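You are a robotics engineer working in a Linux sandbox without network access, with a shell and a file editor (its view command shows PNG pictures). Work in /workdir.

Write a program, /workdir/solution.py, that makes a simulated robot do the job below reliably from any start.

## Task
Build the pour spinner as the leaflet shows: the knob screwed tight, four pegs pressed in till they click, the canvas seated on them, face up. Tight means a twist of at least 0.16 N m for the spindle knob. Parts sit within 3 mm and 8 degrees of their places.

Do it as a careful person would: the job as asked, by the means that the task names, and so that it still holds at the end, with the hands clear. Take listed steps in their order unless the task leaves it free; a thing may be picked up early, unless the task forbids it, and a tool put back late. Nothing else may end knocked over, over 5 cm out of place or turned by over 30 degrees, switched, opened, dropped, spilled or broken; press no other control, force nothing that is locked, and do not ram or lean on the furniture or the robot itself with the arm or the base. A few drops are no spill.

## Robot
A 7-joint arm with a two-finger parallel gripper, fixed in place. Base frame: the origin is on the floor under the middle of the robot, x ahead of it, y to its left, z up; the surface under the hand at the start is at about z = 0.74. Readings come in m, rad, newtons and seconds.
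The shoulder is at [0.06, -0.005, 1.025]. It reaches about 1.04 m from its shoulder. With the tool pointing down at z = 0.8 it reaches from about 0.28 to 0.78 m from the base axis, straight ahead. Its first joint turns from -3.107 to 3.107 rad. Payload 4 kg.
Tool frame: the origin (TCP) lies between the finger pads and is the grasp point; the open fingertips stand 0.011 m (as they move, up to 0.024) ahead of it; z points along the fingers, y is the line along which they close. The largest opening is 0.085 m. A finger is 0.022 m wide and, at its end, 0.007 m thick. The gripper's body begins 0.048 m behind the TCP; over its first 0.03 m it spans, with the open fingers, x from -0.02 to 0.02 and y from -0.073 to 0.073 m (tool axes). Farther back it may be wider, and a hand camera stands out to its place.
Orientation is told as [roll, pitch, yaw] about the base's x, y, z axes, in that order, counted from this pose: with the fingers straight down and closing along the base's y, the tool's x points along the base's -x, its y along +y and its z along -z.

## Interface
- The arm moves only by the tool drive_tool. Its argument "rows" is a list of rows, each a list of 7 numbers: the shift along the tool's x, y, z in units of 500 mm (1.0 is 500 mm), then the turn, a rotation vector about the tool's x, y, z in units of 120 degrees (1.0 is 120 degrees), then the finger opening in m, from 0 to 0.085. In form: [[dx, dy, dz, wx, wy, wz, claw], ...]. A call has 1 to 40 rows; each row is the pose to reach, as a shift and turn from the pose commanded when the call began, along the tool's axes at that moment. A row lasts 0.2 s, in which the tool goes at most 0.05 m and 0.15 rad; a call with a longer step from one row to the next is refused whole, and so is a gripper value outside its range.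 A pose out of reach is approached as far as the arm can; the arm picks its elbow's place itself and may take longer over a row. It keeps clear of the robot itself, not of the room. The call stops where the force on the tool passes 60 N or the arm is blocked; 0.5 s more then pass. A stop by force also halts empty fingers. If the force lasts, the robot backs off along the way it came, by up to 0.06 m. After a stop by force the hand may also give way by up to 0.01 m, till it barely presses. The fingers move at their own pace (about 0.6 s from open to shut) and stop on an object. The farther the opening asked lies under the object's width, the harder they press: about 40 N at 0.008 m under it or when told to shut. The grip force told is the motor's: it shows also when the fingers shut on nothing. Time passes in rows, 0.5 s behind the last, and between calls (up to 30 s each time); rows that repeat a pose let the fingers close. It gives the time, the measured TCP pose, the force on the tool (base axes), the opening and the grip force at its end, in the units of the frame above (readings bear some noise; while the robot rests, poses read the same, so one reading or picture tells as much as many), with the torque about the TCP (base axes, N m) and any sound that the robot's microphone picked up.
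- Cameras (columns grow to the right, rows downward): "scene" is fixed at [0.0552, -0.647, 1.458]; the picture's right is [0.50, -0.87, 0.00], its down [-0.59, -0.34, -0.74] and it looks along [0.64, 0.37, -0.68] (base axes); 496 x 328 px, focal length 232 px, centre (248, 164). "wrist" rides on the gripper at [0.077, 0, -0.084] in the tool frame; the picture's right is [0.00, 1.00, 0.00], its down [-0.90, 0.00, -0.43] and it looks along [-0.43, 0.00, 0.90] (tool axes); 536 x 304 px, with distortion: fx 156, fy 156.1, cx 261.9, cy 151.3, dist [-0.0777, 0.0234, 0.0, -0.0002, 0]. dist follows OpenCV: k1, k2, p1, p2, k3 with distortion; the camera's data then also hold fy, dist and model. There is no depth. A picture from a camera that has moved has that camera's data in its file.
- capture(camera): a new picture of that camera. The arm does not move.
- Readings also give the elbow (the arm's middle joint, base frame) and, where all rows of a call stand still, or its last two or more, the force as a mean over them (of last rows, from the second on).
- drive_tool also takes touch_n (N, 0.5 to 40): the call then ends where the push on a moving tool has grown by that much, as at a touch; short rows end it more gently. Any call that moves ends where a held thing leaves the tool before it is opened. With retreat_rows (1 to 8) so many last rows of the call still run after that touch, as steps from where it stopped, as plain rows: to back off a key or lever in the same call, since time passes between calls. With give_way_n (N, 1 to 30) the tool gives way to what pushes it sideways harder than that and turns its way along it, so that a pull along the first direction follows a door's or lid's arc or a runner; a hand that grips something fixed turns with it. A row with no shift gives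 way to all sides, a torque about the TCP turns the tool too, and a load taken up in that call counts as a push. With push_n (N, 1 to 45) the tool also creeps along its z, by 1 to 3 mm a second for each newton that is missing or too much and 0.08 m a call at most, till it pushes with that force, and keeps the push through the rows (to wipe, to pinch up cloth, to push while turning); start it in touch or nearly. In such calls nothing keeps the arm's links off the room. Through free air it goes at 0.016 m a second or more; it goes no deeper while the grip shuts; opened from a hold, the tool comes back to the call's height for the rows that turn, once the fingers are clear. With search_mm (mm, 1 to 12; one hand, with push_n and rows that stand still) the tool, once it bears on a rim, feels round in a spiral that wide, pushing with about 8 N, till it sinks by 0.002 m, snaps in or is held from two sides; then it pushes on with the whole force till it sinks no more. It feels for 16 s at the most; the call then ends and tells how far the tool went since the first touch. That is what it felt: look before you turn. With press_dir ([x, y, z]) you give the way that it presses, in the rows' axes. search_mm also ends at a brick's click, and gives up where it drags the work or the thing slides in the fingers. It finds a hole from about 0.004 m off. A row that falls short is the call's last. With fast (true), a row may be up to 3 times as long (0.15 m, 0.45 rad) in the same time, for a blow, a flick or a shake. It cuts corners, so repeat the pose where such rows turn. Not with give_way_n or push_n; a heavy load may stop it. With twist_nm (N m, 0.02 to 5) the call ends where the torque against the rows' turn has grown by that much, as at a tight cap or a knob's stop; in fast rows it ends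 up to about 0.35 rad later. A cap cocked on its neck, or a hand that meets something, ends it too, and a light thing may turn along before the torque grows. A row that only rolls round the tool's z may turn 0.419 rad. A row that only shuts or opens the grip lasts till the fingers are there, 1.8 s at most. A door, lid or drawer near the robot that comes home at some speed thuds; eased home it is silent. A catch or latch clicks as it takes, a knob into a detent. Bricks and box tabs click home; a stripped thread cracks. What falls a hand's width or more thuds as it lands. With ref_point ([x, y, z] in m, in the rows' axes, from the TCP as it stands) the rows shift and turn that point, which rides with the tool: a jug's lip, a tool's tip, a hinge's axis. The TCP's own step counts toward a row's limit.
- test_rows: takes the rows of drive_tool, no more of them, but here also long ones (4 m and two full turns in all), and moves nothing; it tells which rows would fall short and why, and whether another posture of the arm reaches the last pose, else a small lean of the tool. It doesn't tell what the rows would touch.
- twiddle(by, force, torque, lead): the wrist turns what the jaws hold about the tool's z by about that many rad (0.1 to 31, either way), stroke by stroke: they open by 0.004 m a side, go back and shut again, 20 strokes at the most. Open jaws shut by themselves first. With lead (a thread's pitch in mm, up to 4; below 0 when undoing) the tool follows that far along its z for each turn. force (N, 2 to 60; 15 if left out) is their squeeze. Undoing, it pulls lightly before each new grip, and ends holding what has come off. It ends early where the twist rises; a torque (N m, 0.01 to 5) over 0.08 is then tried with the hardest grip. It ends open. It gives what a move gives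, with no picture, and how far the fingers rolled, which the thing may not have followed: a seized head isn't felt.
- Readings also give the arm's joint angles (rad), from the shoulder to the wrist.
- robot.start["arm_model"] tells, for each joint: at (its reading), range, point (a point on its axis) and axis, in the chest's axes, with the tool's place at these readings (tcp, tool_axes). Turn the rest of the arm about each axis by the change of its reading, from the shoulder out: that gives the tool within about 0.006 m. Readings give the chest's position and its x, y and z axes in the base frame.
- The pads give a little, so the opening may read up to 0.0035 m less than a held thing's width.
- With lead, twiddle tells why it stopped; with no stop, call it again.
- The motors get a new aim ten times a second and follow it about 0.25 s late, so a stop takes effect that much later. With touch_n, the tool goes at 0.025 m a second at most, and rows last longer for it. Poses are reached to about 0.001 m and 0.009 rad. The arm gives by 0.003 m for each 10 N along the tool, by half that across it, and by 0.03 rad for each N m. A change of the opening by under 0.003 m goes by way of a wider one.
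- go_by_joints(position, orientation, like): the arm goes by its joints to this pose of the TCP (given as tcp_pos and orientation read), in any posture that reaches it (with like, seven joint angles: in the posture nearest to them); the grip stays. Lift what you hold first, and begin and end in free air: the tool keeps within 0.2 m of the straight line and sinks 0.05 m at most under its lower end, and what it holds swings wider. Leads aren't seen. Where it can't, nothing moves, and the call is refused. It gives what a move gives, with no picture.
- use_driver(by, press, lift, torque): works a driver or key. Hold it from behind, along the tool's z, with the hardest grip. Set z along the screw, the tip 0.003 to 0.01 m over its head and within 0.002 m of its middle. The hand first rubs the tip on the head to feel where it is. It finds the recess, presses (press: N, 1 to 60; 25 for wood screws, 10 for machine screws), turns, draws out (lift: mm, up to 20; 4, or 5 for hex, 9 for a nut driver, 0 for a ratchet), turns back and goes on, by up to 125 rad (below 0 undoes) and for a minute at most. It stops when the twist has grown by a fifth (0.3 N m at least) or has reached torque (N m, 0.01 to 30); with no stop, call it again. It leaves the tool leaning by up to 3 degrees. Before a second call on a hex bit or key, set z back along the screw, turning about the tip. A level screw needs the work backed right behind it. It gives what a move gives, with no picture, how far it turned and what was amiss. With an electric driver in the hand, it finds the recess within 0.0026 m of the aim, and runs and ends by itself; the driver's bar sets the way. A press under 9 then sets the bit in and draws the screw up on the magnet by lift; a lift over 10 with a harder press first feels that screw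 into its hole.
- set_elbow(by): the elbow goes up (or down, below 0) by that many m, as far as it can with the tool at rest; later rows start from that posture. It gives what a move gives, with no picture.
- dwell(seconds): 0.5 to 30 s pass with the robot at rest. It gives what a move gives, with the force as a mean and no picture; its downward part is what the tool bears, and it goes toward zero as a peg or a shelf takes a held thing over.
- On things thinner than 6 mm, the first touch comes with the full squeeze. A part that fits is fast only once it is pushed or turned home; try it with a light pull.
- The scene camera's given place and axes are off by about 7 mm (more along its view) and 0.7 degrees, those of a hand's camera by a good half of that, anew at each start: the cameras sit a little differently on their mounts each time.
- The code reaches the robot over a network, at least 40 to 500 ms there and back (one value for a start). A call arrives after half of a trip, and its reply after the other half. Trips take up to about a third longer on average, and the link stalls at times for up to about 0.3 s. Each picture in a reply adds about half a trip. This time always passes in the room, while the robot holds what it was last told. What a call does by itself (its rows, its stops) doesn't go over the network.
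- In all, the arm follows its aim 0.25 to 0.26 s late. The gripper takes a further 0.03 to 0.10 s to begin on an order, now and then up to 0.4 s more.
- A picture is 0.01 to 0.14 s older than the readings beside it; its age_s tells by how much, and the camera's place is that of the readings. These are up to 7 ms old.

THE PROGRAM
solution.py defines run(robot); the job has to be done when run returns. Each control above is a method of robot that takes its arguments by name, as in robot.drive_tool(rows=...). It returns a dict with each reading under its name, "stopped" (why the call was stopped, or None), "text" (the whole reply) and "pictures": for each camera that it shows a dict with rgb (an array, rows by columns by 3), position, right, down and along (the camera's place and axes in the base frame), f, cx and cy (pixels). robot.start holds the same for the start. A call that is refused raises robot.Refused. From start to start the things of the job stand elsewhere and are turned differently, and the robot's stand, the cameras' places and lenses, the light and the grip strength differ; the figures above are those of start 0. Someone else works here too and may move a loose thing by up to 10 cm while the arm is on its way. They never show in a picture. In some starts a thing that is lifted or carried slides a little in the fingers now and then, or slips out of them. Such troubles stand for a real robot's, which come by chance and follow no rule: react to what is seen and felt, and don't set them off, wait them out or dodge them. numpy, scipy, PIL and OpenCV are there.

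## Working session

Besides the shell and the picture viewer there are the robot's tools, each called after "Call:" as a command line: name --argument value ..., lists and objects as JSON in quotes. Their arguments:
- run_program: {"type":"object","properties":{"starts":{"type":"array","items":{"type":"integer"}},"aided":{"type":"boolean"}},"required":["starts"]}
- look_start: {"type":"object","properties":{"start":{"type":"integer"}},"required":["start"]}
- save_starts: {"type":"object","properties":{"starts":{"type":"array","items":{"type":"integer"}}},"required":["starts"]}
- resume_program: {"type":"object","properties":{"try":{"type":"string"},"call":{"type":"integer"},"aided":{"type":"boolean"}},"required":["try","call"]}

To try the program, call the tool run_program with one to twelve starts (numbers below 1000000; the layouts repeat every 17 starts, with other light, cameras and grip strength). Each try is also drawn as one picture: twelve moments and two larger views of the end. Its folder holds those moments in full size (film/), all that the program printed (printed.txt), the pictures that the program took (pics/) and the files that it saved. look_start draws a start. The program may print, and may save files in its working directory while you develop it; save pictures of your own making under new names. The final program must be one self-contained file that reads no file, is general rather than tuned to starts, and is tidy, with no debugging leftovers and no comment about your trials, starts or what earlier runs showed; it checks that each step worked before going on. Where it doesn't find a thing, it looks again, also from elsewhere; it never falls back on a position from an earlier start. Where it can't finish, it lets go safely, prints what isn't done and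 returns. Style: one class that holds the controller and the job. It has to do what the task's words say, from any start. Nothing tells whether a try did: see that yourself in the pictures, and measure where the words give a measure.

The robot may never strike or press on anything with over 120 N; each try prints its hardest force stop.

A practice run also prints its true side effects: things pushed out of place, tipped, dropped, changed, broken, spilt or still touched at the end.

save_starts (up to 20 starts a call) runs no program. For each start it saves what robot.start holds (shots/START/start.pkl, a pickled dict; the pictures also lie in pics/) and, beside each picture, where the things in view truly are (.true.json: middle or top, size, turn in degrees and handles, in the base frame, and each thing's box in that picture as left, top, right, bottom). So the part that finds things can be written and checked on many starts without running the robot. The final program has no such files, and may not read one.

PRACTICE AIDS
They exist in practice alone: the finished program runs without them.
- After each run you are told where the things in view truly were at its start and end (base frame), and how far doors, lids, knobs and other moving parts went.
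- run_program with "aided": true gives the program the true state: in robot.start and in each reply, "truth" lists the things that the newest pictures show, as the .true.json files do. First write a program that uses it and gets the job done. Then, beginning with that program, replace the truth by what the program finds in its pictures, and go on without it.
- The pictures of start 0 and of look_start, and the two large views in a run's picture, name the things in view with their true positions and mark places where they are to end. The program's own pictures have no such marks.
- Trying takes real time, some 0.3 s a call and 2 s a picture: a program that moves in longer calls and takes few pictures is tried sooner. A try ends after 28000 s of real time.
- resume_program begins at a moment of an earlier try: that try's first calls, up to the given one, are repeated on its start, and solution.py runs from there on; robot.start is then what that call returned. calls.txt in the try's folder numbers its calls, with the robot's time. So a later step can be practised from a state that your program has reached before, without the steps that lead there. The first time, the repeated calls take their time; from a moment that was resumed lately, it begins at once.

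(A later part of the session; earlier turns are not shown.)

```bash
cd /workdir; ls; wc -l src/*.py; cat src/h_job.py
```

```text
__pycache__
dev
pics
runs
shots
solution.py
src
src_v1
src_v10
src_v2
src_v3
src_v4
src_v5
src_v6
src_v7
src_v8
src_v9
start0
v
   102 src/a_geom.py
   173 src/b_shapes.py
   202 src/c_views.py
    65 src/d_calib.py
   250 src/e_find.py
   253 src/f_plan.py
   425 src/g_ctrl.py
   574 src/h_job.py
  2044 total
    def find_rotor(self, view):
        """Measures how the arms are turned on the spindle, and moves the seated pegs along."""
        arms = [name for name in ARMS if name in self.done]
        last = self.things["blue arm"].pose
        others = [(self.things[name].body, self.things[name].pose) for name in self.done[4:]]
        if self.held is not None:
            others.append((self.held.thing.body, self.held_pose()))

        def tint(pose):
            return np.mean([face_tint([view], LOOKS[name], pose @ upright((0, 0, 0), index * np.pi / 2), self.grey)
                            for index, name in enumerate(arms)])

        def fitted(yaw):
            return fit([view], SHAPES["rotor" if len(arms) == 2 else "blue arm"], upright(last[:3, 3], yaw),
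                       (0.0002, 0.0002, 0.0005, 0.015, 0.015, 0.08), others, (6, 4, 3, 2, 1.5, 1.5))

        result = fitted(bearing_of(last[:3, 0]))
        if result.support < 0.6:
            yaws = bearing_of(last[:3, 0]) + np.radians(range(-90, 90, 2))
            tints = np.array([tint(upright(last[:3, 3], yaw)) for yaw in yaws])
            likely = np.angle(np.exp(2j * yaws[tints >= 0.9 * tints.max()]).sum()) / 2
            other = fitted(yaws[45] + wrap(likely - yaws[45], np.pi))
            result = max(result, other, key=lambda entry: entry.support)
        found = result.support > 0.35 and tint(result.pose) > 0.2
        for name in self.done[2:] if found else ():
            self.things[name].pose = result.pose @ inverse(last) @ self.things[name].pose
        return found

    def inspect_rotor(self):
        """Looks at the spindle and its arms from above, from several sides if need be; returns the picture."""
        for aside in (0.0, 0.8, -0.8):
            self.fly(self.view_pose(self.things["tray"].pose[:3, 3] + ARM_TOP * UP, 0.12, aside), OPEN)
            view = self.look()
            self.find_spindle(view)
            if self.find_rotor(view):
                return view
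        raise RuntimeError("the arms are not to be seen on the spindle")

    # ------------------------------------------------------------ handling

    def held_pose(self):
        return self.tool @ self.held.pose

    def over_tray(self, pose):
        return length((pose - self.things["tray"].pose)[:2, 3]) < TRAY_RADIUS

    def check_hold(self):
        """Notices that the held thing has left the fingers."""
        if self.held is not None and self.width < self.held.width - 0.005:
            name = self.held.name
            self.last_seen[name], self.held = self.held_pose(), None
            raise RuntimeError(f"the {name} slipped out of the fingers")

    def check_in_hand(self, view):
        """Measures how the held thing sits in the fingers, where it may have slid down or tipped."""
        held, before = self.held, self.held_pose()
        pivot = carry(inverse(held.pose), (0, 0, tip_ahead(held.width) - 0.008))
        level = unit(np.cross(self.tool[:3, 1], UP))
        axes = np.array([level, self.tool[:3, 1], np.cross(level, self.tool[:3, 1])]).T
        tipping = 0.1 if held.name.endswith("arm") else 0.04 if held.name in PEGS else 0.01
        tight, loose = (fit([view], held.thing.body, before, (aside, 0.0005, 0.004, 0.005, tipping, 0.005),
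                            reaches=(6, 4, 3, 2, 1.5, 1.5), about=pivot, axes=axes) for aside in (0.0002, 0.004))
        result = loose if loose.support > tight.support + 0.1 else tight
        if result.support > 0.3:
            trust = 1.0 if length((result.pose - before)[:3, 3]) > 0.0025 else 0.5
            after = turned(before, trust * rotvec_of(result.pose @ inverse(before)))
            held.pose = inverse(self.tool) @ shifted(after, trust * (result.pose - before)[:3, 3])

    def best_place(self, in_hand, width, places, rise):
        """Of the (cost, pose) places for a thing held like this, the easiest: its cost and pose."""
        rated = []
        for cost, place in places:
            tool = place @ inverse(in_hand)
            cost += strain(self.shoulder, tool)
            if cost < np.inf:
                cramped = posture(self.shoulder, backed(tool, 0.05))[0] < LEAST_STRETCH
                rated.append((cost + strain(self.shoulder, shifted(tool, rise * UP)) + 3 * cramped, place))
        for cost, place in sorted(rated, key=lambda entry: entry[0]):
            if cost == np.inf:
                break
            beneath = ("tray",) + STACK[:2] if self.over_tray(place) else ()
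            if self.room(place @ inverse(in_hand), width + 0.01, beneath, cap=0.01) > (TIGHT if beneath else 0.004):
                return cost, place
        return np.inf, None

    def place_for(self, places, rise):
        """The easiest of the places for the held thing."""
        place = self.best_place(self.held.pose, self.held.width, places, rise)[1]
        if place is None:
            raise RuntimeError(f"the {self.held.name} cannot reach its place as it is held")
        return place

    def choose_grip(self, name, places, rise, margin):
        """The easiest grip with a margin of room, if any, and whether it also serves to set the thing in a place."""
        thing, rated = self.things[name], []
        for grip in grips_for(thing) if places else righting_grips(thing):
            grip.poses = (grip.tool, grip.entry, backed(grip.entry, 0.03), backed(grip.entry, 0.06),
                          shifted(grip.tool, 0.035 * UP))
            grip.cost += max(strain(self.shoulder, grip.poses[k]) for k in (0, 3, 4))
            rated += [grip] if grip.cost < np.inf else []
        direct, indirect, tried = (np.inf, None), (np.inf, None), 0
        for grip in sorted(rated, key=lambda grip: grip.cost):
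            if grip.cost > min(direct[0], indirect[0] + 6) or tried > 60:
                break
            gap = self.room(grip.tool, grip.width, (name,), cap=0.012)
            for pose in grip.poses:
                gap = min(gap, self.room(pose, grip.opening, (name,), cap=0.012)) if gap > margin else gap
            if gap > margin:
                tried += 1
                cost = grip.cost + 2 * above(gap, 0.008, 0.001)
                onward = self.best_place(inverse(grip.tool) @ grip.carried @ thing.pose, grip.width, places, rise)[0]
                onward += np.inf if name == "knob" and tilt_of(-grip.tool) > 0.02 or grip.askew else 0
                direct = min(direct, (cost + onward, grip), key=lambda entry: entry[0])
                indirect = min(indirect, (cost, grip), key=lambda entry: entry[0])
        return direct[1] or indirect[1], direct[1] is not None

    def is_ready(self, name):
        """Whether a thing stands so that it can go straight to its place, not by way of the table."""
        thing = self.things[name]
        fallen = name in STACK and name in self.handled and thing.floor > TABLE + 0.001
        return name == "canvas" or tilt_of(thing.pose) < 0.02 and not fallen

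    def pick(self, name, places, rise):
        """Takes a thing up so that it can go to one of the places, setting it down between if need be."""
        misses, margin = 0, 0.003
        for attempt in range(14):
            if name not in self.things:
                self.search(name)
            thing, ready = self.things[name], self.is_ready(name)
            planned = thing.pose
            goals = places() if ready else self.peg_places(name, thing, 3 + 2 * attempt) if name in PEGS else []
            grip, direct = self.choose_grip(name, goals, rise, margin if self.over_tray(planned) else TIGHT)
            if grip is None or misses == 2:
                misses, margin = 0, margin if self.make_room(name) and attempt < 5 else TIGHT
                self.search(name)
                continue
            if name == "canvas":
                self.fly(self.view_pose(carry(planned, (-0.02, 0.02, 0.016)), 0.11), OPEN)
            else:
                self.fly(backed(grip.entry, 0.06), grip.opening)
            if not self.confirm(name, self.look()):
                self.search(name)
            elif not self.grasp(name, grip, thing.pose @ inverse(planned)):
                misses += 1
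            elif ready and direct or name == "canvas":
                return
            else:
                self.put_down()
        raise RuntimeError(f"the {name} could not be taken up")

    def make_room(self, name):
        """Turns the arms away from a thing under them, or draws it into the open; False if neither helps."""
        thing = self.things[name]
        under_arms = "blue arm" in self.done and name != "canvas" and self.over_tray(thing.pose)
        if under_arms:
            self.inspect_rotor()
            spot = carry(inverse(self.things["blue arm"].pose), middle_of(thing))
            by = wrap(bearing_of(spot) - np.pi / 4, np.pi / 2)
            if abs(by) > 0.2:
                self.turn_rotor(by)
                return True
        standing_peg = name in PEGS and tilt_of(thing.pose) < 0.3
        drag = self.choose_drag(name) if thing.body.walls and not standing_peg else None
        if drag is not None:
            self.drag(*drag)
        elif under_arms and any(peg in self.done for peg in PEGS):
            self.turn_rotor(by + np.pi / 2)
        return drag is not None

    def turn_rotor(self, by):
        """Turns the arms on the spindle, with one of them loose between the fingers."""
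        rotor = self.things["blue arm"].pose
        angles = np.arange(0, 4, 1 if "orange arm" in self.done else 2) * np.pi / 2
        forks = [rotor @ frame(0.042 * heading(angle) + (0.003 + tip_ahead(0.027)) * UP, hand(angle + way))
                 for angle in angles for way in (0, np.pi)]
        arc = min(([turned(fork, share * by * UP, rotor[:3, 3]) for share in np.linspace(0, 1, 12)] for fork in forks),
                  key=lambda poses: strain(self.shoulder, poses[0]) + strain(self.shoulder, poses[-1]))
        self.fly(shifted(arc[0], 0.06 * UP), 0.027)
        self.settle(shifted(arc[0], 0.02 * UP))
        if not self.touch(arc[0], 4):
            self.drive(arc[1:], touch_n=6)
        self.rise(0.06)
        self.inspect_rotor()

    def choose_drag(self, name):
        """How to bear on a thing, and the shift after which the open fingers best fit round it."""
        thing, yielding = self.things[name], (name, *ARMS)
        twists = [bearing_of(thing.pose[:3, 2])] if name in PEGS else np.arange(4) * np.pi / 4
        opening = 0.034 if name in PEGS else diameter(thing.body) + 0.016

        def ease(way):
            spot = middle_of(thing) + way + (tip_ahead(opening) - 0.002) * UP
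            return max(self.room(frame(spot, hand(twist)), opening, (*yielding, *PEGS)) for twist in twists)

        drags, options = list(drags_for(thing)), []
        ways = {bearing: 0.035 * heading(bearing) for drag in drags for bearing in drag.bearings}
        costs = {bearing: 8 * way @ thing.pose[:3, 3] - 400 * ease(way) for bearing, way in ways.items()}
        for drag in drags:
            poses = [backed(drag.tool, by) for by in (0, 0.02, 0.04)]
            drag.cost += max(strain(self.shoulder, pose) for pose in poses)
            if drag.cost < np.inf and all(self.room(pose, drag.width, (name,), cap=0.003) > 0.001 for pose in poses):
                options += [(drag.cost + costs[bearing], drag, ways[bearing]) for bearing in drag.bearings]
        for _, drag, way in sorted(options, key=lambda option: option[0]):
            if all(self.room(shifted(drag.tool, k / 4 * way), drag.width, yielding, cap=0.003) > 0.001
                   for k in range(1, 5)):
                return drag, way
        return None

    def drag(self, drag, way):
        """Bears on a thing with the fingertips and draws it into the open."""
        self.fly(backed(drag.tool, 0.04), drag.width)
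        self.settle(backed(drag.tool, 0.02))
        if self.touch(shifted(drag.tool, 0.003 * UP), 2) or self.touch(shifted(drag.tool, -0.005 * UP), 2):
            self.bear_down([self.aim] * 5 + steps(self.aim, shifted(self.aim, way), 0.004), 6)
        self.rise(0.004)
        self.move(backed(self.aim, 0.04), 0.02)

    def grasp(self, name, grip, correction):
        """Closes the fingers on a thing and lifts it; False if it was not between them."""
        thing, entry, tool = self.things[name], correction @ grip.entry, correction @ grip.tool
        if name == "canvas":
            self.fly(backed(entry, 0.05), grip.opening)
        self.settle(backed(entry, 0.025))
        if not self.touch(entry, 4) or length((self.tool - entry)[:3, 3]) < 0.002:
            self.settle(tool, tolerance=0.001, pace=0.01)
            self.set_claw(0)
            if -0.005 < self.width - grip.width < max(0.003, 0.15 * grip.width):
                in_hand = inverse(self.tool) @ correction @ grip.carried @ inverse(correction) @ thing.pose
                in_hand = in_hand if name == "canvas" else squared(thing, in_hand)
                self.held = Record(name=name, thing=self.things.pop(name), pose=in_hand, width=self.width)
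                self.handled.add(name)
                self.lift_clear()
                return True
            self.set_claw(grip.opening)
            self.move(entry, 0.01)
        self.move(backed(self.aim, 0.05), 0.02)
        return False

    def lift_clear(self):
        """Lifts the held thing straight up, and off the spindle if it is on it."""
        pose = self.held_pose()
        on_spindle = length((pose - self.things["tray"].pose)[:2, 3]) < 0.01
        self.rise(TABLE + SPINDLE_TIP + 0.015 - pose[2, 3] if on_spindle and self.held.name in STACK else 0.04)
        self.check_hold()

    def let_go(self, pose):
        """Opens the fingers on a thing that now rests at the pose, and draws back."""
        held, self.held = self.held, None
        held.thing.pose, held.thing.floor = pose, pose[2, 3]
        self.things[held.name] = held.thing
        self.set_claw(held.width + (0.012 if held.name in STACK else 0.02))
        self.move(backed(self.aim, 0.05), 0.02)

    def free_spots(self, thing):
        """The (cost, spot, yaw) choices on the table's freest spots, some far enough out for a leaning hand."""
        tray = self.things["tray"].pose[:3, 3]
        grid = level_grid((tray[0] - 0.27, tray[0] + 0.02, tray[1] - 0.1, tray[1] + 0.45), TABLE, 0.03).reshape(-1, 3)
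        gaps = np.min([distance_to(other.body, carry(inverse(other.pose), grid + 0.008 * UP))
                       for other in self.things.values() if other is not thing], axis=0)
        away = np.linalg.norm(grid - tray, axis=1)
        costs = 8 * np.maximum(0, 1 - (gaps - max(0.03, thing.body.size)) / 0.07) + away
        free = np.flatnonzero((away > TRAY_RADIUS) & (gaps > 0.7 * thing.body.size))
< truncated lines 292-313 >
... self.peg_places(held.name, held.thing, 12)
        else:
            places = [(cost + more, upright(spot, yaw) @ pose) for (cost, spot, yaw), (more, pose) in
                      product(self.free_spots(held.thing), settling_poses(held))]
        place = self.place_for(places, 0.04)
        self.fly(shifted(place, 0.025 * UP) @ inverse(held.pose))
        if held.name in PEGS:
            self.check_in_hand(self.look())
            held.thing.look = peg_look(place)
        for force in (2, 3):
            if (self.held_pose() - place)[2, 3] > 0.004:
                self.touch(shifted(place, -0.01 * UP) @ inverse(held.pose), force)
        self.check_hold()
        self.let_go(shifted(place, (self.held_pose() - place)[:3, 3] * (1, 1, 0)))
        held.thing.floor = TABLE
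        if held.name in STACK:
            self.lose(held.name)

    # ------------------------------------------------------------ the job

    def seats(self, name):
        """The (cost, pose) places that a part may take on the spindle."""
        tray = self.things["tray"].pose
        spot = tray[:3, 3] + SEATS[name] * UP
        if name == "orange arm":
            yaw = bearing_of(self.things["blue arm"].pose[:3, 0])
            return [(0, upright(spot, yaw + way * np.pi / 2)) for way in (-1, 1)]
        return [(3 * abs(np.cos(yaw)) * (name == "blue arm"), upright(spot, yaw)) for yaw in TWISTS]

    def thread_on(self, name):
        """Lowers the held part over the spindle, to its seat or the knob to its thread; returns the seat."""
        held, rise = self.held, SPINDLE_TIP - SEATS[name]
        seat = self.place_for(self.seats(name), rise + 0.015)
        allowed = rise - 0.0015 if name == "knob" else 0.003
        for _ in range(4):
            self.fly(shifted(seat, (rise + 0.015) * UP) @ inverse(held.pose))
            view = self.look()
            self.check_in_hand(view)
            self.find_spindle(view)
            if name == "orange arm":
                self.find_rotor(view)
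            seat = min((place for _, place in self.seats(name)),
                       key=lambda place: length(rotvec_of(inverse(place) @ seat)))
            tool = seat @ inverse(held.pose)
            self.settle(shifted(tool, (rise + 0.005) * UP), held.pose[:3, 3])
            self.touch(shifted(tool, -0.005 * UP), 5)
            self.check_hold()
            for tries_left in (3, 2, 1, 0):
                if (self.held_pose() - seat)[2, 3] < allowed:
                    return seat
                if tries_left and self.feel_in(6) and name == "knob":
                    return seat
            if self.held_pose()[2, 3] < TABLE + SPINDLE_TIP - 0.015:
                held.pose = inverse(self.tool) @ frame([*seat[:2, 3], self.held_pose()[2, 3]], self.held_pose()[:3, :3])
            self.lift_clear()
        raise RuntimeError(f"the {name} did not go onto the spindle")

    def height_on_spindle(self, name, view):
        """How far a part on the spindle stands above its seat; None if it is not to be seen there."""
        thing = self.things[name]
        start = frame(self.things["tray"].pose[:3, 3] + SEATS[name] * UP, thing.pose[:3, :3])
        spins = 0.08 * name.endswith("arm")
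        fits = [fit([view], thing.body, start @ upright(z * UP, yaw), (0.0003, 0.0003, 0.003, spins / 4, spins, spins),
                    [(SHAPES["tray"], self.things["tray"].pose)], axes=start[:3, :3])
                for z in (0, 0.007, 0.014) for yaw in ((0, -0.1, 0.1) if spins else (0,))]
        best = max(fits, key=lambda result: result.support - 5 * (result.pose - start)[2, 3])
        if best.support < 0.3 or face_tint([view], thing.look, best.pose, self.grey) < 0.25:
            return None
        height = (best.pose - start)[2, 3]
        thing.pose = best.pose if height > SEEN_HIGH else upright(start[:3, 3], bearing_of(best.pose[:3, 0]))
        thing.floor = thing.pose[2, 3]
        return height

    def stack(self, name):
        """Takes one part and seats it on the spindle."""
        self.pick(name, partial(self.seats, name), SPINDLE_TIP - SEATS[name] + 0.015)
        seat = self.thread_on(name)
        if name == "knob":
            self.tighten(seat)
        else:
            self.let_go(seat)
        for aside in (0.0, 1.2):
            self.fly(self.view_pose(seat[:3, 3], 0.085, aside), OPEN)
            view = self.look()
            self.find_spindle(view)
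            height = self.height_on_spindle(name, view)
            if height is not None and (height < SEEN_HIGH or name == "knob"):
                return
        raise RuntimeError(f"the {name} is not down on the spindle")

    def twist_knob(self, by):
        """One run of turns along the thread; returns how far the fingers rolled and why they stopped."""
        reply = self.note(self.robot.twiddle(by=by, force=15, torque=KNOB_TORQUE * (1 if by > 0 else 2),
                                             lead=float(np.sign(by)) * THREAD_MM))
        self.aim, self.claw = self.tool.copy(), self.width
        return abs(reply["fingers rolled"]), reply["stopped"] or ""

    def tighten(self, seat):
        """Screws the knob down until the twist rises to its torque; undoes it if that comes too soon."""
        total, why = 0.0, ""
        while total < 3 * LEAST_SCREWING and "torque asked for" not in why:
            rolled, why = self.twist_knob(25)
            total += max(rolled, 5)
        if "torque asked for" in why and total < LEAST_SCREWING:
            self.twist_knob(-min(total + 6, 31))
            self.set_claw(0)
            self.lift_clear()
            raise RuntimeError("the knob jammed on its thread")
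        self.let_go(seat)
        if "torque asked for" not in why:
            raise RuntimeError("the knob did not come tight")

    def holes(self):
        """The (cost, pose) places for a peg in the arms' empty holes."""
        rotor, places = self.things["blue arm"].pose, []
        seated = [self.things[name].pose[:3, 3] for name in self.done if name in PEGS]
        for angle in np.arange(4) * np.pi / 2:
            hole = carry(rotor, PEG_RADIUS * heading(angle) + (0.014 - PIN) * UP)
            if all(length(hole - peg) > 0.03 for peg in seated):
                places += [(0, upright(hole, yaw)) for yaw in np.arange(18) * np.pi / 9]
        return places

    def press_peg(self, name):
        """Takes one peg and presses it into an empty hole until it clicks."""
        self.pick(name, self.holes, PIN + 0.015)
        held = self.held
        seat = self.place_for(self.holes(), PIN + 0.015)
        for force, aside in ((15, 0), (18, 0), (20, 0.002), (20, -0.002)):
            self.fly(shifted(seat, (PIN + 0.012) * UP) @ inverse(held.pose))
            view = self.look()
            self.check_in_hand(view)
            spindle = self.find_spindle(view)
            if not self.find_rotor(view):
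                self.inspect_rotor()
            hole = min((place[:3, 3] for _, place in self.holes()), key=lambda spot: length(spot - seat[:3, 3]))
            seat = frame(hole, seat[:3, :3])
            tool = shifted(seat, aside * unit(np.cross(UP, hole - spindle))) @ inverse(held.pose)
            if length((tool - self.tool)[:2, 3]) > 0.01:
                self.fly(shifted(tool, (PIN + 0.012) * UP))
            self.settle(shifted(tool, (PIN + 0.003) * UP), held.pose[:3, 3], 0.0004)
            clicks = self.clicks
            if self.touch(shifted(tool, -0.002 * UP), 2):
                self.feel_in(force)
            if self.clicks > clicks:
                self.let_go(seat)
                return
            self.rise(0.02)
            self.check_hold()
        raise RuntimeError(f"the {name} did not go into its hole")

    def check_pegs(self):
        """After the sound of a peg coming out, sees which one it was and puts it back on the list."""
        if self.popped and not self.canvas_on_pegs():
            view = self.inspect_rotor()
            name = min(self.done[len(STACK):], key=lambda peg: fit([view], SHAPES["peg"], self.things[peg].pose,
                                                                   (0.001, 0.001, 0, 0, 0, 0)).support)
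            self.popped = False
            self.done.remove(name)
            self.lose(name)
            raise RuntimeError(f"the {name} has come out of its hole")

    def canvas_seats(self):
        """The (cost, pose) places of the canvas: its diagonals lie along the arms."""
        centre = self.things["tray"].pose[:3, 3] + CANVAS_SEAT * UP
        yaw = bearing_of(self.things["blue arm"].pose[:3, 0]) + np.pi / 4
        return [(0, upright(centre, yaw + k * np.pi / 2)) for k in range(4)]

    def lay_canvas(self, name):
        """Takes the canvas by a corner, lowers its frame over the pegs and sees that it is down."""
        if self.held is None and not self.canvas_on_pegs():
            self.inspect_rotor()
            self.pick(name, self.canvas_seats, 0.03)
        if self.held is not None:
            self.lower_canvas()
        correction, was_down = np.zeros(3), False
        for nudges in range(8):
            off, down = self.measure_canvas()
            if down and length(off) < (0.0013 if nudges < 3 else 0.0016 if nudges < 6 else 0.0022):
                return
            correction, was_down = correction - 0.7 * off * was_down, down
            low_side = self.things["canvas"].pose[:3, 2] * (1, 1, 0)
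            beyond = -0.004 * unit(low_side) * (length(off) < 0.004 and length(low_side) > 0.03)
            self.nudge_canvas(off - beyond, correction + beyond)
        raise RuntimeError("the canvas is not down in the middle of the pegs")

    def canvas_on_pegs(self):
        return "canvas" in self.things and self.things["canvas"].pose[2, 3] > TABLE + ARM_TOP

    def lower_canvas(self):
        """Feels for the place where the frame passes the pegs' nubs, and lets go there."""
        in_hand = self.held.pose
        seat = self.place_for(self.canvas_seats(), 0.03)
        self.fly(shifted(seat, 0.03 * UP) @ inverse(in_hand))
        for offset in (np.zeros(3), *ring_of(0.0035, 0)[::2], np.zeros(3)):
            tool = shifted(seat, offset) @ inverse(in_hand)
            self.move(shifted(self.aim, (tool[2, 3] + 0.014 - self.aim[2, 3]) * UP), 0.01)
            self.settle(shifted(tool, 0.014 * UP), in_hand[:3, 3], 0.0008)
            self.touch(tool, 2.5)
            self.check_hold()
            if (self.held_pose() - seat)[2, 3] < 0.002:
                break
        self.let_go(seat)

    def measure_canvas(self):
        """How far the canvas lies off the spindle's axis, and whether it is level on the pegs' flanges."""
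        canvas = self.things["canvas"]
        centre = self.things["tray"].pose[:3, 3] + CANVAS_SEAT * UP
        self.fly(self.view_pose(centre + 0.016 * UP, 0.1), OPEN)
        view = self.look()
        centre = self.find_spindle(view) + CANVAS_SEAT * UP
        yaw = bearing_of(canvas.pose[:3, 0])
        starts = [upright(centre, yaw), upright(centre + 0.008 * UP, yaw), canvas.pose]
        starts += [upright(centre + 0.005 * UP + 0.008 * heading(yaw + k * np.pi / 2), yaw) for k in range(4)]
        best = max((fit([view], canvas.body, start, (0.005, 0.005, 0.005, 0.05, 0.05, 0.05),
                        reaches=(12, 8, 5, 3, 2, 1.5, 1.5)) for start in starts), key=lambda result: result.support)
        if best.support < 0.45:
            self.lose("canvas")
            raise RuntimeError("the canvas is not to be seen on the pegs")
        canvas.pose, off = best.pose, best.pose[:3, 3] - centre
        return off * (1, 1, 0), off[2] < 0.003 and tilt_of(best.pose) < 0.03

    def nudge_canvas(self, off, correction):
        """Pushes the canvas toward the middle, with the shut fingers on the edges that stand out."""
        self.unwind()
        centre = self.things["tray"].pose[:3, 3] + CANVAS_SEAT * UP
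        yaw = bearing_of(self.things["canvas"].pose[:3, 0])
        for side in (heading(yaw + k * np.pi / 2) for k in range(4)):
            if side @ off < 0.4 * length(off):
                continue
            tips = centre + (0.075 + 0.011 + side @ correction) * side + 0.002 * UP
            hands = [hand(bearing_of(way * side), lean, bearing_of(tips - self.shoulder))
                     for way in (1, -1) for lean in (0, 0.15, 0.3)]
            tools = [backed(frame(tips + 0.014 * max(0, side @ axes[:, 2]) * side, axes), tip_ahead(0))
                     for axes in hands]
            tool = min(tools, key=lambda tool: min(strain(self.shoulder, tool), 50) + tilt_of(-tool))
            clear = shifted(tool, (side @ off + 0.012) * side)
            self.fly(shifted(clear, 0.04 * UP), 0.0)
            if not self.touch(clear, 3):
                self.settle(clear)
                self.touch(tool, 2)
            self.move(clear, 0.01)
            self.rise(0.04)

    def assemble(self):
        """Fits the parts in the leaflet's order, trying each several times."""
        stages = [((name,), self.stack) for name in STACK] + [(PEGS, self.press_peg), (("canvas",), self.lay_canvas)]
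        failures = dict.fromkeys(PARTS, 0)
        while len(self.done) < len(PARTS):
            names, step = next(stage for stage in stages if not set(stage[0]) <= set(self.done))
            name = min((name for name in names if name not in self.done),
                       key=lambda name: (failures[name] // 2, name not in self.handled, name not in self.things))
            try:
                if self.held is None:
                    self.unwind()
                    self.check_pegs()
                elif name != "canvas":
                    self.put_down()
                step(name)
            except RuntimeError as trouble:
                failures[name] += 1
                if failures[name] == 5:
                    raise
                print(f"{trouble}; trying again")
            else:
                self.done.append(name)

    def leave(self):
        """Sets down whatever is still held, and takes the hand clear."""
        try:
            if self.held is not None:
                self.put_down()
        except RuntimeError:
            if self.held is not None:
                self.touch(shifted(self.aim, (TABLE - 0.01 - self.held_pose()[2, 3]) * UP), 3)
                self.let_go(self.held_pose())
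        self.rise(0.08)

    def build(self):
        """Does the whole job, ends with the hand clear and tells what, if anything, is left undone."""
        try:
            self.survey()
            self.assemble()
        except (RuntimeError, self.robot.Refused) as trouble:
            print(f"Stopped: {trouble}")
        self.leave()
        missing = [name for name in PARTS if name not in self.done] + ["a peg that came out again"] * self.popped
        print(f"Not fitted: {', '.join(missing)}" if missing else "The pour spinner is built.")


def run(robot):
    SpinnerBuilder(robot).build()
```

```bash
cd /workdir; cat src/g_ctrl.py
```

```text
# ---------------------------------------------------------------- the robot and its job

STACK = ("bearing", "hub", "blue arm", "orange arm", "collar", "knob")
SEATS = {"bearing": 0.030, "hub": 0.041, "blue arm": 0.055, "orange arm": 0.055, "collar": 0.069, "knob": 0.0795}
ARMS = STACK[2:4]
PEGS = ("peg 1", "peg 2", "peg 3", "peg 4")
PARTS = (*STACK, *PEGS, "canvas")
SPINDLE_TIP, ARM_TOP, PIN, CANVAS_SEAT, REST_TOP = 0.090, 0.069, 0.009, 0.105, 0.04
THREAD_MM, KNOB_TORQUE, LEAST_SCREWING = 1.25, 0.24, 22.0
SAFE_HEIGHT, SEEN_HIGH, TIGHT = TABLE + 0.28, 0.0045, 0.0005
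FALLEN_LEVELS = (0.012, 0.026, 0.04, 0.056, 0.075, 0.095, 0.122)
TOOL_AXES = np.diag([-1.0, 1.0, -1.0])
# Routes to try, from the most direct on: how much higher, and how much nearer to the robot.
DETOURS = ((0, 0), (0.03, 0), (0.06, 0), (0.1, 0), (0.06, 0.08), (0.15, 0), (0.15, 0.1), (0.22, 0.15))
# Places to look from: ahead of and left of the tray, height, twist, lean and its bearing.
SURVEY = ((-0.10, 0.22, 0.21, 2.2, 0.3, -1.57), (-0.05, 0.15, 0.20, 1.2, 0.3, 3.14),
          (-0.22, 0.38, 0.22, 0, 0, 0), (-0.02, 0.38, 0.23, 0, 0.55, 0), (-0.02, 0.15, 0.23, 0, 0.5, 0),
          (-0.22, 0.12, 0.22, -0.5, 0, 0), (-0.08, -0.02, 0.21, -1.6, 0.25, 1.57),
          (-0.22, -0.12, 0.22, -0.6, 0, 0), (-0.04, -0.12, 0.23, 0, 0.45, 0),
          (-0.06, -0.27, 0.23, 0, 0.5, -0.5), (-0.24, -0.29, 0.22, -0.2, 0.1, -1.57))


class SpinnerBuilder:
    """Drives the arm and builds the spinner. A step that cannot be done raises RuntimeError."""

    def __init__(self, robot):
        self.robot = robot
        self.held = None
        self.done = []
        self.clicks = 0
        self.popped = False
        self.note(robot.start)
        self.aim = self.tool.copy()
        self.claw = OPEN
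        chest = frame(robot.start["chest position"], np.array(robot.start["chest axes"]).T)
        joints = np.array(robot.start["arm_model"]["point"])
        self.shoulder = carry(chest, [*joints[0, :2], joints[1, 2]])
        self.mount = np.eye(4)
        self.grey = None
        self.things = {}
        self.last_seen = {}
        self.tried = []
        self.handled = set()

    # ------------------------------------------------------------ moving

    def note(self, reply):
        """Takes in a reply: the tool's pose, the opening and the sounds of pegs going in or coming out."""
        self.reply = reply
        axes = Rotation.from_euler("xyz", reply["orientation"]).as_matrix() @ TOOL_AXES
        self.tool = frame(reply["tcp_pos"], axes)
        self.width = reply["grip_width"]
        self.roll = reply["joint angles"][6]
        heard, holds_peg = str(reply.get("heard")), self.held is not None and self.held.name in PEGS
        self.clicks += "snap" in heard or "click" in heard
        self.popped |= "pop" in heard and not holds_peg and len(self.done) > len(STACK)
        return reply

    def rows(self, poses):
        """The poses as rows for drive_tool."""
        moves = [inverse(self.aim) @ pose for pose in poses]
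        return [[*(move[:3, 3] / 0.5).tolist(), *(rotvec_of(move) / np.radians(120)).tolist(), self.claw]
                for move in moves]

    def drive(self, poses, **options):
        """Follows the poses; True if the last one was reached without a stop."""
        for leg in portions(poses, 20):
            reply = self.note(self.robot.drive_tool(rows=self.rows(leg), **options))
            if "row's line" in (reply["stopped"] or ""):
                way = unit((leg[-1] - self.aim)[:3, 3])
                self.aim = shifted(self.aim, way * (way @ (self.tool - self.aim)[:3, 3]))
                return False
            loaded = length(reply["ft_force"]) > 3
            fell_short = length((self.tool - leg[-1])[:3, 3]) > 0.01 and not loaded
            if reply["stopped"] or fell_short or "out of reach" in reply["text"] or "push_n" in options:
                self.aim = self.tool.copy()
                return False
            self.aim = leg[-1] if loaded else between(leg[-1], self.tool, 0.5)
        return True

    def move(self, goal, pace=0.045, **options):
        return self.drive(steps(self.aim, goal, pace), **options)

    def settle(self, goal, point=(0, 0, 0), tolerance=0.0006, pace=0.045):
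        """Moves until a point that rides with the tool is truly where the goal has it."""
        for _ in range(4):
            self.move(goal, pace)
            self.check_hold()
            miss = carry(self.tool, point) - carry(goal, point)
            if length(miss * (1, 1, 0.5)) < tolerance:
                break

    def touch(self, goal, force):
        """Moves gently toward the goal; True if something was met on the way."""
        return not self.move(goal, 0.002, touch_n=force)

    def bear_down(self, poses, force, **options):
        self.drive(poses, push_n=force, press_dir=(self.aim[:3, :3].T @ -UP).tolist(), **options)

    def feel_in(self, force):
        """Bears down and feels round for the hole; True if the held thing sank or is held from two sides."""
        self.bear_down([self.aim] * 2, force, search_mm=3)
        self.check_hold()
        return "sank" in (self.reply["stopped"] or "")

    def rise(self, by, pace=0.02):
        self.move(self.within_reach(shifted(self.aim, max(0.0, by) * UP)), pace)

    def set_claw(self, opening):
        self.claw = float(np.clip(opening, 0, OPEN))
        self.drive([self.aim])

    def within_reach(self, tool):
        """The pose, moved toward the shoulder or away from it as far as the arm needs."""
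        inward = unit((self.shoulder - backed(tool, WRIST_TO_TCP)[:3, 3]) * (1, 1, 0))
        for _ in range(60):
            stretch = posture(self.shoulder, tool)[0]
            if LEAST_STRETCH < stretch < FULL_STRETCH - 0.004:
                break
            tool = shifted(tool, 0.005 * np.sign(stretch - 0.5) * inward)
        return tool

    def room(self, tool, opening, ignore=(), load=None, cap=0.03):
        """The least gap between the hand, with what it holds, and the things and table."""
        pads, rest = (carry(tool, points) for points in hand_cloud(round(opening, 3)))
        cloud = np.r_[pads, rest] if load is None else np.r_[pads, rest, carry(tool, load)]
        gap = min(cap, rest[:, 2].min() - TABLE)
        for name, thing in self.things.items():
            if name not in ignore:
                local = carry(inverse(thing.pose), cloud)
                near = local[np.abs(local).max(1) < thing.body.size + cap]
                gap = min(gap, distance_to(thing.body, near).min(initial=cap))
        return gap

    def route(self, goal, level, inward, long_way):
        """Up to a level, across (drawn toward the robot by `inward`) and down to the goal."""
        ends = [self.within_reach(shifted(pose, (level - pose[2, 3]) * UP
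                                          + inward * unit((self.shoulder - pose[:3, 3]) * (1, 1, 0))))
                for pose in (self.aim, goal)]
        return joined([self.aim, ends[0], *map(self.within_reach, steps(*ends, 0.04, long_way)), goal])

    def fly(self, goal, opening=None):
        """Goes to a pose in free air by the lowest route that keeps clear of everything."""
        load = None if self.held is None else carry(self.held.pose, self.held.thing.body.points[::3])
        if opening is not None and self.held is None:
            self.claw = opening
        width = max(self.claw, self.width)
        wanted = min(0.02, 0.9 * self.room(self.aim, width, load=load), 0.9 * self.room(goal, width, load=load))
        rolls = [np.unwrap([self.roll] + [posture(self.shoulder, pose)[2] for pose in steps(self.aim, goal, 0.1, way)])
                 for way in (False, True)]
        near_level = max(tilt_of(-self.aim), tilt_of(-goal)) > 0.9
        long_way = abs(rolls[1][-1]) < abs(rolls[0][-1]) - 1 and abs(self.reply["joint angles"][4]) < np.pi / 2
        level, best = max(self.aim[2, 3], goal[2, 3]), (-np.inf, [])
        for rise, inward in DETOURS:
            poses = self.route(goal, level + rise, inward, long_way)
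            gap = min((self.room(pose, width, load=load) for pose in poses), default=np.inf)
            best = max(best, (gap, poses), key=lambda entry: entry[0])
            if gap >= wanted:
                break
        start, poses = self.aim, best[1]
        if not all(self.drive_elbow_up(leg) for leg in portions(poses, 4 if near_level else 20)):
            self.check_hold()
            reached = int(np.argmin([np.abs(pose - self.aim).sum() for pose in poses]))
            self.drive(joined([self.aim, *poses[:reached][::-1], start]))
            if not (self.by_joints(goal) and self.move(goal)):
                raise RuntimeError("the arm could not get to its next place")
        self.check_hold()

    def by_joints(self, goal):
        """Rises and goes, high over the goal, into the usual posture (elbow up, wrist bent forward) if it can."""
        self.rise(SAFE_HEIGHT - self.aim[2, 3], 0.04)
        goal = self.within_reach(shifted(goal, max(0.0, SAFE_HEIGHT - goal[2, 3]) * UP))
        angles = Rotation.from_matrix(goal[:3, :3] @ TOOL_AXES).as_euler("xyz")
        outward = bearing_of(backed(goal, WRIST_TO_TCP)[:3, 3] - self.shoulder)
        like = [outward, 0.6, 0.0, 1.3, 0.0, *posture(self.shoulder, goal)[1:]]
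        try:
            self.note(self.robot.go_by_joints(position=goal[:3, 3].tolist(), orientation=angles.tolist(), like=like))
        except self.robot.Refused:
            return False
        self.aim = self.tool.copy()
        return True

    def drive_elbow_up(self, poses):
        """Follows the poses, then raises the elbow, which swings down when the wrist is nearly straight."""
        reached = self.drive(poses)
        if self.reply["elbow"][2] < self.shoulder[2] + 0.05:
            self.note(self.robot.set_elbow(by=0.2))
        return reached

    def unwind(self):
        """Goes back to the usual posture if the upper arm or the forearm has rolled aside."""
        if max(abs(self.reply["joint angles"][joint]) for joint in (2, 4)) > 0.6:
            spot = self.things["tray"].pose[:3, 3] - (0.15, 0, 0)
            self.by_joints(frame(spot, hand(bearing_of(spot - self.shoulder))))

    # ------------------------------------------------------------ looking

    def look(self):
        picture = self.robot.capture(camera="wrist")["pictures"]["wrist"]
        return mounted(make_view(picture, self.tool, self.width), self.mount)

    def look_over(self):
        """A picture to search in: it knows where the fitted parts and the other pegs are."""
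        view = self.look()
        if self.done and length((self.tool - self.things["tray"].pose)[:2, 3]) < 0.2:
            self.find_spindle(view)
            if "blue arm" in self.done:
                self.find_rotor(view)
        view.known = [(thing.body, thing.pose) for name, thing in self.things.items() if name in (*self.done, *PEGS)]
        return view

    def view_pose(self, point, distance, aside=0.0):
        """A tool pose that has the point in the open part of the picture."""
        outward = bearing_of(point - self.shoulder)
        options = [frame(point - axes @ (0.03, 0, distance), axes) for axes in
                   (hand(outward + aside + twist, lean, outward) for lean in np.arange(0, 1.05, 0.15)
                    for twist in (0, -0.7, 0.7))]
        return min(options, key=lambda tool: min(strain(self.shoulder, tool), 50) + tilt_of(-tool)
                   + 20 * above(self.room(tool, OPEN), 0.025, 0))

    def sweep(self):
        """Pictures of the whole work area."""
        tray, side, views = self.things["tray"].pose[:3, 3], np.sign(self.roll), []
        for ahead, left, height, twist, lean, toward in SURVEY:
            axes = hand(twist * side, lean, toward * side) if abs(twist) > 0.4 else hand(twist, lean, toward)
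            self.fly(self.within_reach(frame(tray + (ahead, left, height), axes)), OPEN)
            views.append(self.look_over())
        return views

    def work_area(self):
        x, y = self.things["tray"].pose[:2, 3]
        return x - 0.38, x + 0.36, y - 0.54, y + 0.62

    def seek_tray(self):
        """Looks for the tray from where the hand starts, then from other places; returns the pictures."""
        views = [make_view(self.robot.start["pictures"]["wrist"], self.tool, self.width)]
        places = [0.0, -0.35, 0.3]
        while (tray := find_tray(views[-1:], (0.25, 1.0, -0.8, 0.6))) is None:
            if not places:
                raise RuntimeError("the spinner's base is nowhere to be seen")
            self.fly(frame((0.5, places.pop(0), TABLE + 0.28), hand(0, 0.3, 0)), OPEN)
            views.append(self.look())
        self.things["tray"] = Record(body=SHAPES["tray"], pose=tray)
        return views

    def calibrate(self, views):
        """Corrects the hand camera's mount and the pictures by the table's specks; notes the table's colour."""
        area = self.work_area()
        for search in (14, 3):
            tracks = speck_tracks(views, area, self.things["tray"].pose[:3, 3], search)
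            if len(tracks) >= 30:
                self.mount = solve_mount(views, tracks)
                for view in views:
                    mounted(view, self.mount)
        level = overhead(views, area, TABLE, 0.01)
        self.grey = np.median(level.colour[level.cover > 0.2], 0)

    def survey(self):
        """Looks over the table and finds the parts and all that stands in the way."""
        views = self.seek_tray() + self.sweep()
        self.calibrate(views)
        area, tray = self.work_area(), self.things["tray"].pose
        closer = find_tray(nearest_views(views, tray[:3, 3], 7) or views, around(tray, 0.28))
        if closer is not None:
            tray = self.things["tray"].pose = closer
        leaflet = find_leaflet(views, tray[:3, 3])
        if leaflet is not None:
            self.things["leaflet"] = Record(body=slab(0.33, 0.44, 0.15), pose=leaflet @ frame((0, 0, -0.143)))
        for index, pose in enumerate(find_bottles(views, area, self.grey)):
            self.things[f"bottle {index}"] = Record(body=SHAPES["bottle"], pose=pose)
        for names in [("canvas",), ("rack",)] + [(name,) for name in STACK] + [PEGS]:
            for name, thing in zip(names, self.spot(names[0], views, area, len(names))):
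                self.things[name] = thing
        if "canvas" in self.things:
            canvas = self.things["canvas"].pose
            rest = upright(canvas[:3, 3] - REST_TOP * UP, wrap(bearing_of(canvas[:3, 0]), np.pi / 2))
            self.things["rest"] = Record(body=SHAPES["rest"], pose=rest)

    def floors(self, name):
        """What a thing may be lying flat on: each floor's height, and the thing that bears it."""
        floors = [(REST_TOP, None)] if name == "canvas" else [(0.0, None), (TRAY_FLOOR, "tray")]
        if name in self.handled and name in PEGS:
            floors += [(0.016, "rack"), (REST_TOP + 0.016, "canvas"), *product((ARM_TOP, ARM_TOP - 0.007), ARMS)]
        return [(height, base) for height, base in floors if base is None or base in self.things]

    def vacant(self, name, height, base, grid):
        """The points of a level grid at which a thing on that floor may be."""
        in_tray = np.linalg.norm((grid - self.things["tray"].pose[:3, 3])[..., :2], axis=2) < TRAY_RADIUS
        if base in (None, "tray"):
            free = in_tray == (base == "tray")
        else:
            below = carry(inverse(self.things[base].pose), grid) * (1, 1, 0) + 0.01 * UP
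            free = distance_to(self.things[base].body, below) < 0
        for other, thing in self.things.items():
            if other != name and (height <= TRAY_FLOOR or name in PEGS):
                local = carry(inverse(thing.pose), grid)
                near = np.abs(local).max(2) < thing.body.size + 0.01
                free[near] &= distance_to(thing.body, local[near]) > 0.003
        return free

    def spot(self, name, views, area, count=1):
        """What the pictures show of one kind of thing that stands or lies flat within an area."""
        looks, found = [LOOKS["peg"], LOOKS["lying peg"]] if name in PEGS else [LOOKS[name]], []
        for (height, base), look in product(self.floors(name), looks):
            part = area
            if base is not None:
                near = around(self.things[base].pose, 0.14)
                part = max(area[0], near[0]), min(area[1], near[1]), max(area[2], near[2]), min(area[3], near[3])
            if min(part[1] - part[0], part[3] - part[2]) > 0.03:
                shown = [blanked(view, TABLE + height + 0.01) for view in views]
                found += candidates(shown, look, part, TABLE + height, self.grey, count + 2,
                                    partial(self.vacant, name, height, base))
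        return [self.in_hole(thing, views) for thing in self.likeliest(name, found, count)]

    def spot_fallen(self, name, views, area):
        """What the pictures show of a part that may have fallen anyhow; the nearer to its fall, the likelier."""
        look, last, seeds, found = LOOKS[name], self.last_seen.get(name, np.eye(4)), [], []
        parts = [thing for other, thing in self.things.items() if other in PARTS]

        def free(points):
            return np.all([distance_to(part.body, carry(inverse(part.pose), points)) > 0.002 for part in parts], 0)

        for level in FALLEN_LEVELS:
            seeds += likely_places(views, look, area, TABLE + level - look.level, self.grey, 3, free)
        starts = [Record(body=SHAPES[name], pose=pose, score=score) for score, pose in seeds]
        for start in self.likeliest(name, starts, 5):
            floor = TABLE + (REST_TOP if name == "canvas" else TRAY_FLOOR * self.over_tray(start.pose))
            thing = tumbled(views, look, start.pose, floor, self.grey, self.built(), last)
            if thing.score > 0.38 and free(middle_of(thing)):
                thing.score -= 0.2 * min(0.25, length((thing.pose - last)[:2, 3]))
                found.append(thing)
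        return self.likeliest(name, found, 1)

    def times_tried(self, thing):
        return sum(length(middle_of(thing) - place) < 0.01 for place in self.tried)

    def likeliest(self, name, found, count):
        """The best of the finds that lie apart; places tried in vain count for less."""
        for thing in found:
            thing.score -= 0.04 * self.times_tried(thing)
        apart = []
        twins = [thing for other, thing in self.things.items() if other != name and {other, name} <= set(PEGS)]
        for thing in sorted(found, key=lambda thing: -thing.score):
            if all(length(middle_of(thing) - middle_of(other)) > 0.02 for other in apart + twins):
                apart.append(thing)
        return apart[:count]

    def locate(self, name, views, area):
        """The likeliest find of a thing, as a list of one or none."""
        if name not in PEGS:
            flat = [] if name in self.handled else self.spot(name, views, area)
            return flat or self.spot_fallen(name, views, area)
        found = self.spot(name, views, area)
        if len(views) > 2 and not any(peg.score > 0.52 for peg in found):
            leaning = leaning_pegs(views, self.things["tray"].pose[:3, 3], self.grey, self.built())
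            found += self.likeliest(name, leaning, 1)
        return sorted(found, key=lambda peg: -peg.score)[:1]

    def built(self):
        """The (shape, pose) of the tray and of all that is fitted to it."""
        return [(self.things[name].body, self.things[name].pose) for name in ["tray"] + self.done]

    def in_hole(self, thing, views):
        """Measures anew a peg that stands in a hole of an arm or of the rack, which sets its height."""
        if thing.look is LOOKS["peg"]:
            rack, foot = self.things.get("rack"), np.array([*thing.pose[:2, 3], TABLE + 0.016 - PIN])
            views = nearest_views(views, thing.pose[:3, 3], 5) or views
            if thing.floor > TABLE + ARM_TOP - PIN:
                slack, top = (0.003, 0.003, 0.006, 0.08, 0.08, 0), FLANGE * UP
                foot = carry(fit(views, thing.body, thing.pose, slack, self.built(), about=top).pose, top) - top
                thing.pose = upright([*foot[:2], max(foot[2] - 0.0015, TABLE + ARM_TOP - PIN)])
            elif rack is not None and distance_to(rack.body, carry(inverse(rack.pose), foot)) < 0:
                thing.pose = fit(views, thing.body, upright(foot), (0.003, 0.003, 0, 0, 0, 0)).pose
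        return thing

    def lose(self, name):
        """Marks a thing as one that has to be looked for again."""
        self.last_seen[name] = self.things.pop(name).pose

    def search(self, name):
        """Looks for a thing around where it was last seen, then from elsewhere, then everywhere."""
        if name in self.things:
            self.tried.append(middle_of(self.things[name]))
            self.lose(name)
        views = []
        if name in self.last_seen:
            last = self.last_seen[name]
            for aside, sure in ((0.0, None), (1.8, 0.55), (-1.8, 0.46)):
                self.fly(self.view_pose(np.array([*last[:2, 3], TABLE]), 0.2, aside), OPEN)
                views.append(self.look_over())
                for thing in self.locate(name, views, around(last, 0.22)) if sure else ():
                    if thing.score > sure:
                        self.things[name] = thing
                        return
        for thing in self.locate(name, views + self.sweep(), self.work_area()):
            self.things[name] = thing
            return
        raise RuntimeError(f"the {name} is nowhere to be seen")

    def confirm(self, name, view):
        """Corrects a thing's place from a near picture; False if it is not where it was thought to be.
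        One that was found anew at the same place needs less proof."""
        thing = self.things[name]
        others = [(other.body, other.pose) for key, other in self.things.items()
                  if key != name and length((other.pose - thing.pose)[:3, 3]) < 0.15]
        result = fit([view], thing.body, thing.pose, (0.003, 0.003, 0, 0, 0, 0.05 * (len(thing.look.yaws) > 1)), others)
        tinted = face_tint([view], thing.look, result.pose, self.grey) > 0.3
        there = result.seen > 25 and result.support > (0.37 - 0.05 * self.times_tried(thing) if tinted else 0.45)
        if there:
            thing.pose = result.pose
        return there

    def find_spindle(self, view):
        """Measures the tray anew, which may have been pushed; returns the foot of its spindle."""
        tray = self.things["tray"]
        result = fit([view], tray.body, tray.pose, (0.002, 0.002, 0, 0, 0, 0), reaches=(3, 2, 1.5, 1.5))
        if result.support < 0.35:
            result.pose = find_tray([view], around(tray.pose, 0.28))
        if result.pose is not None:
            shift = (result.pose - tray.pose)[:3, 3]
            for name in ["tray"] + self.done:
                self.things[name].pose = shifted(self.things[name].pose, shift)
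        return tray.pose[:3, 3]
```

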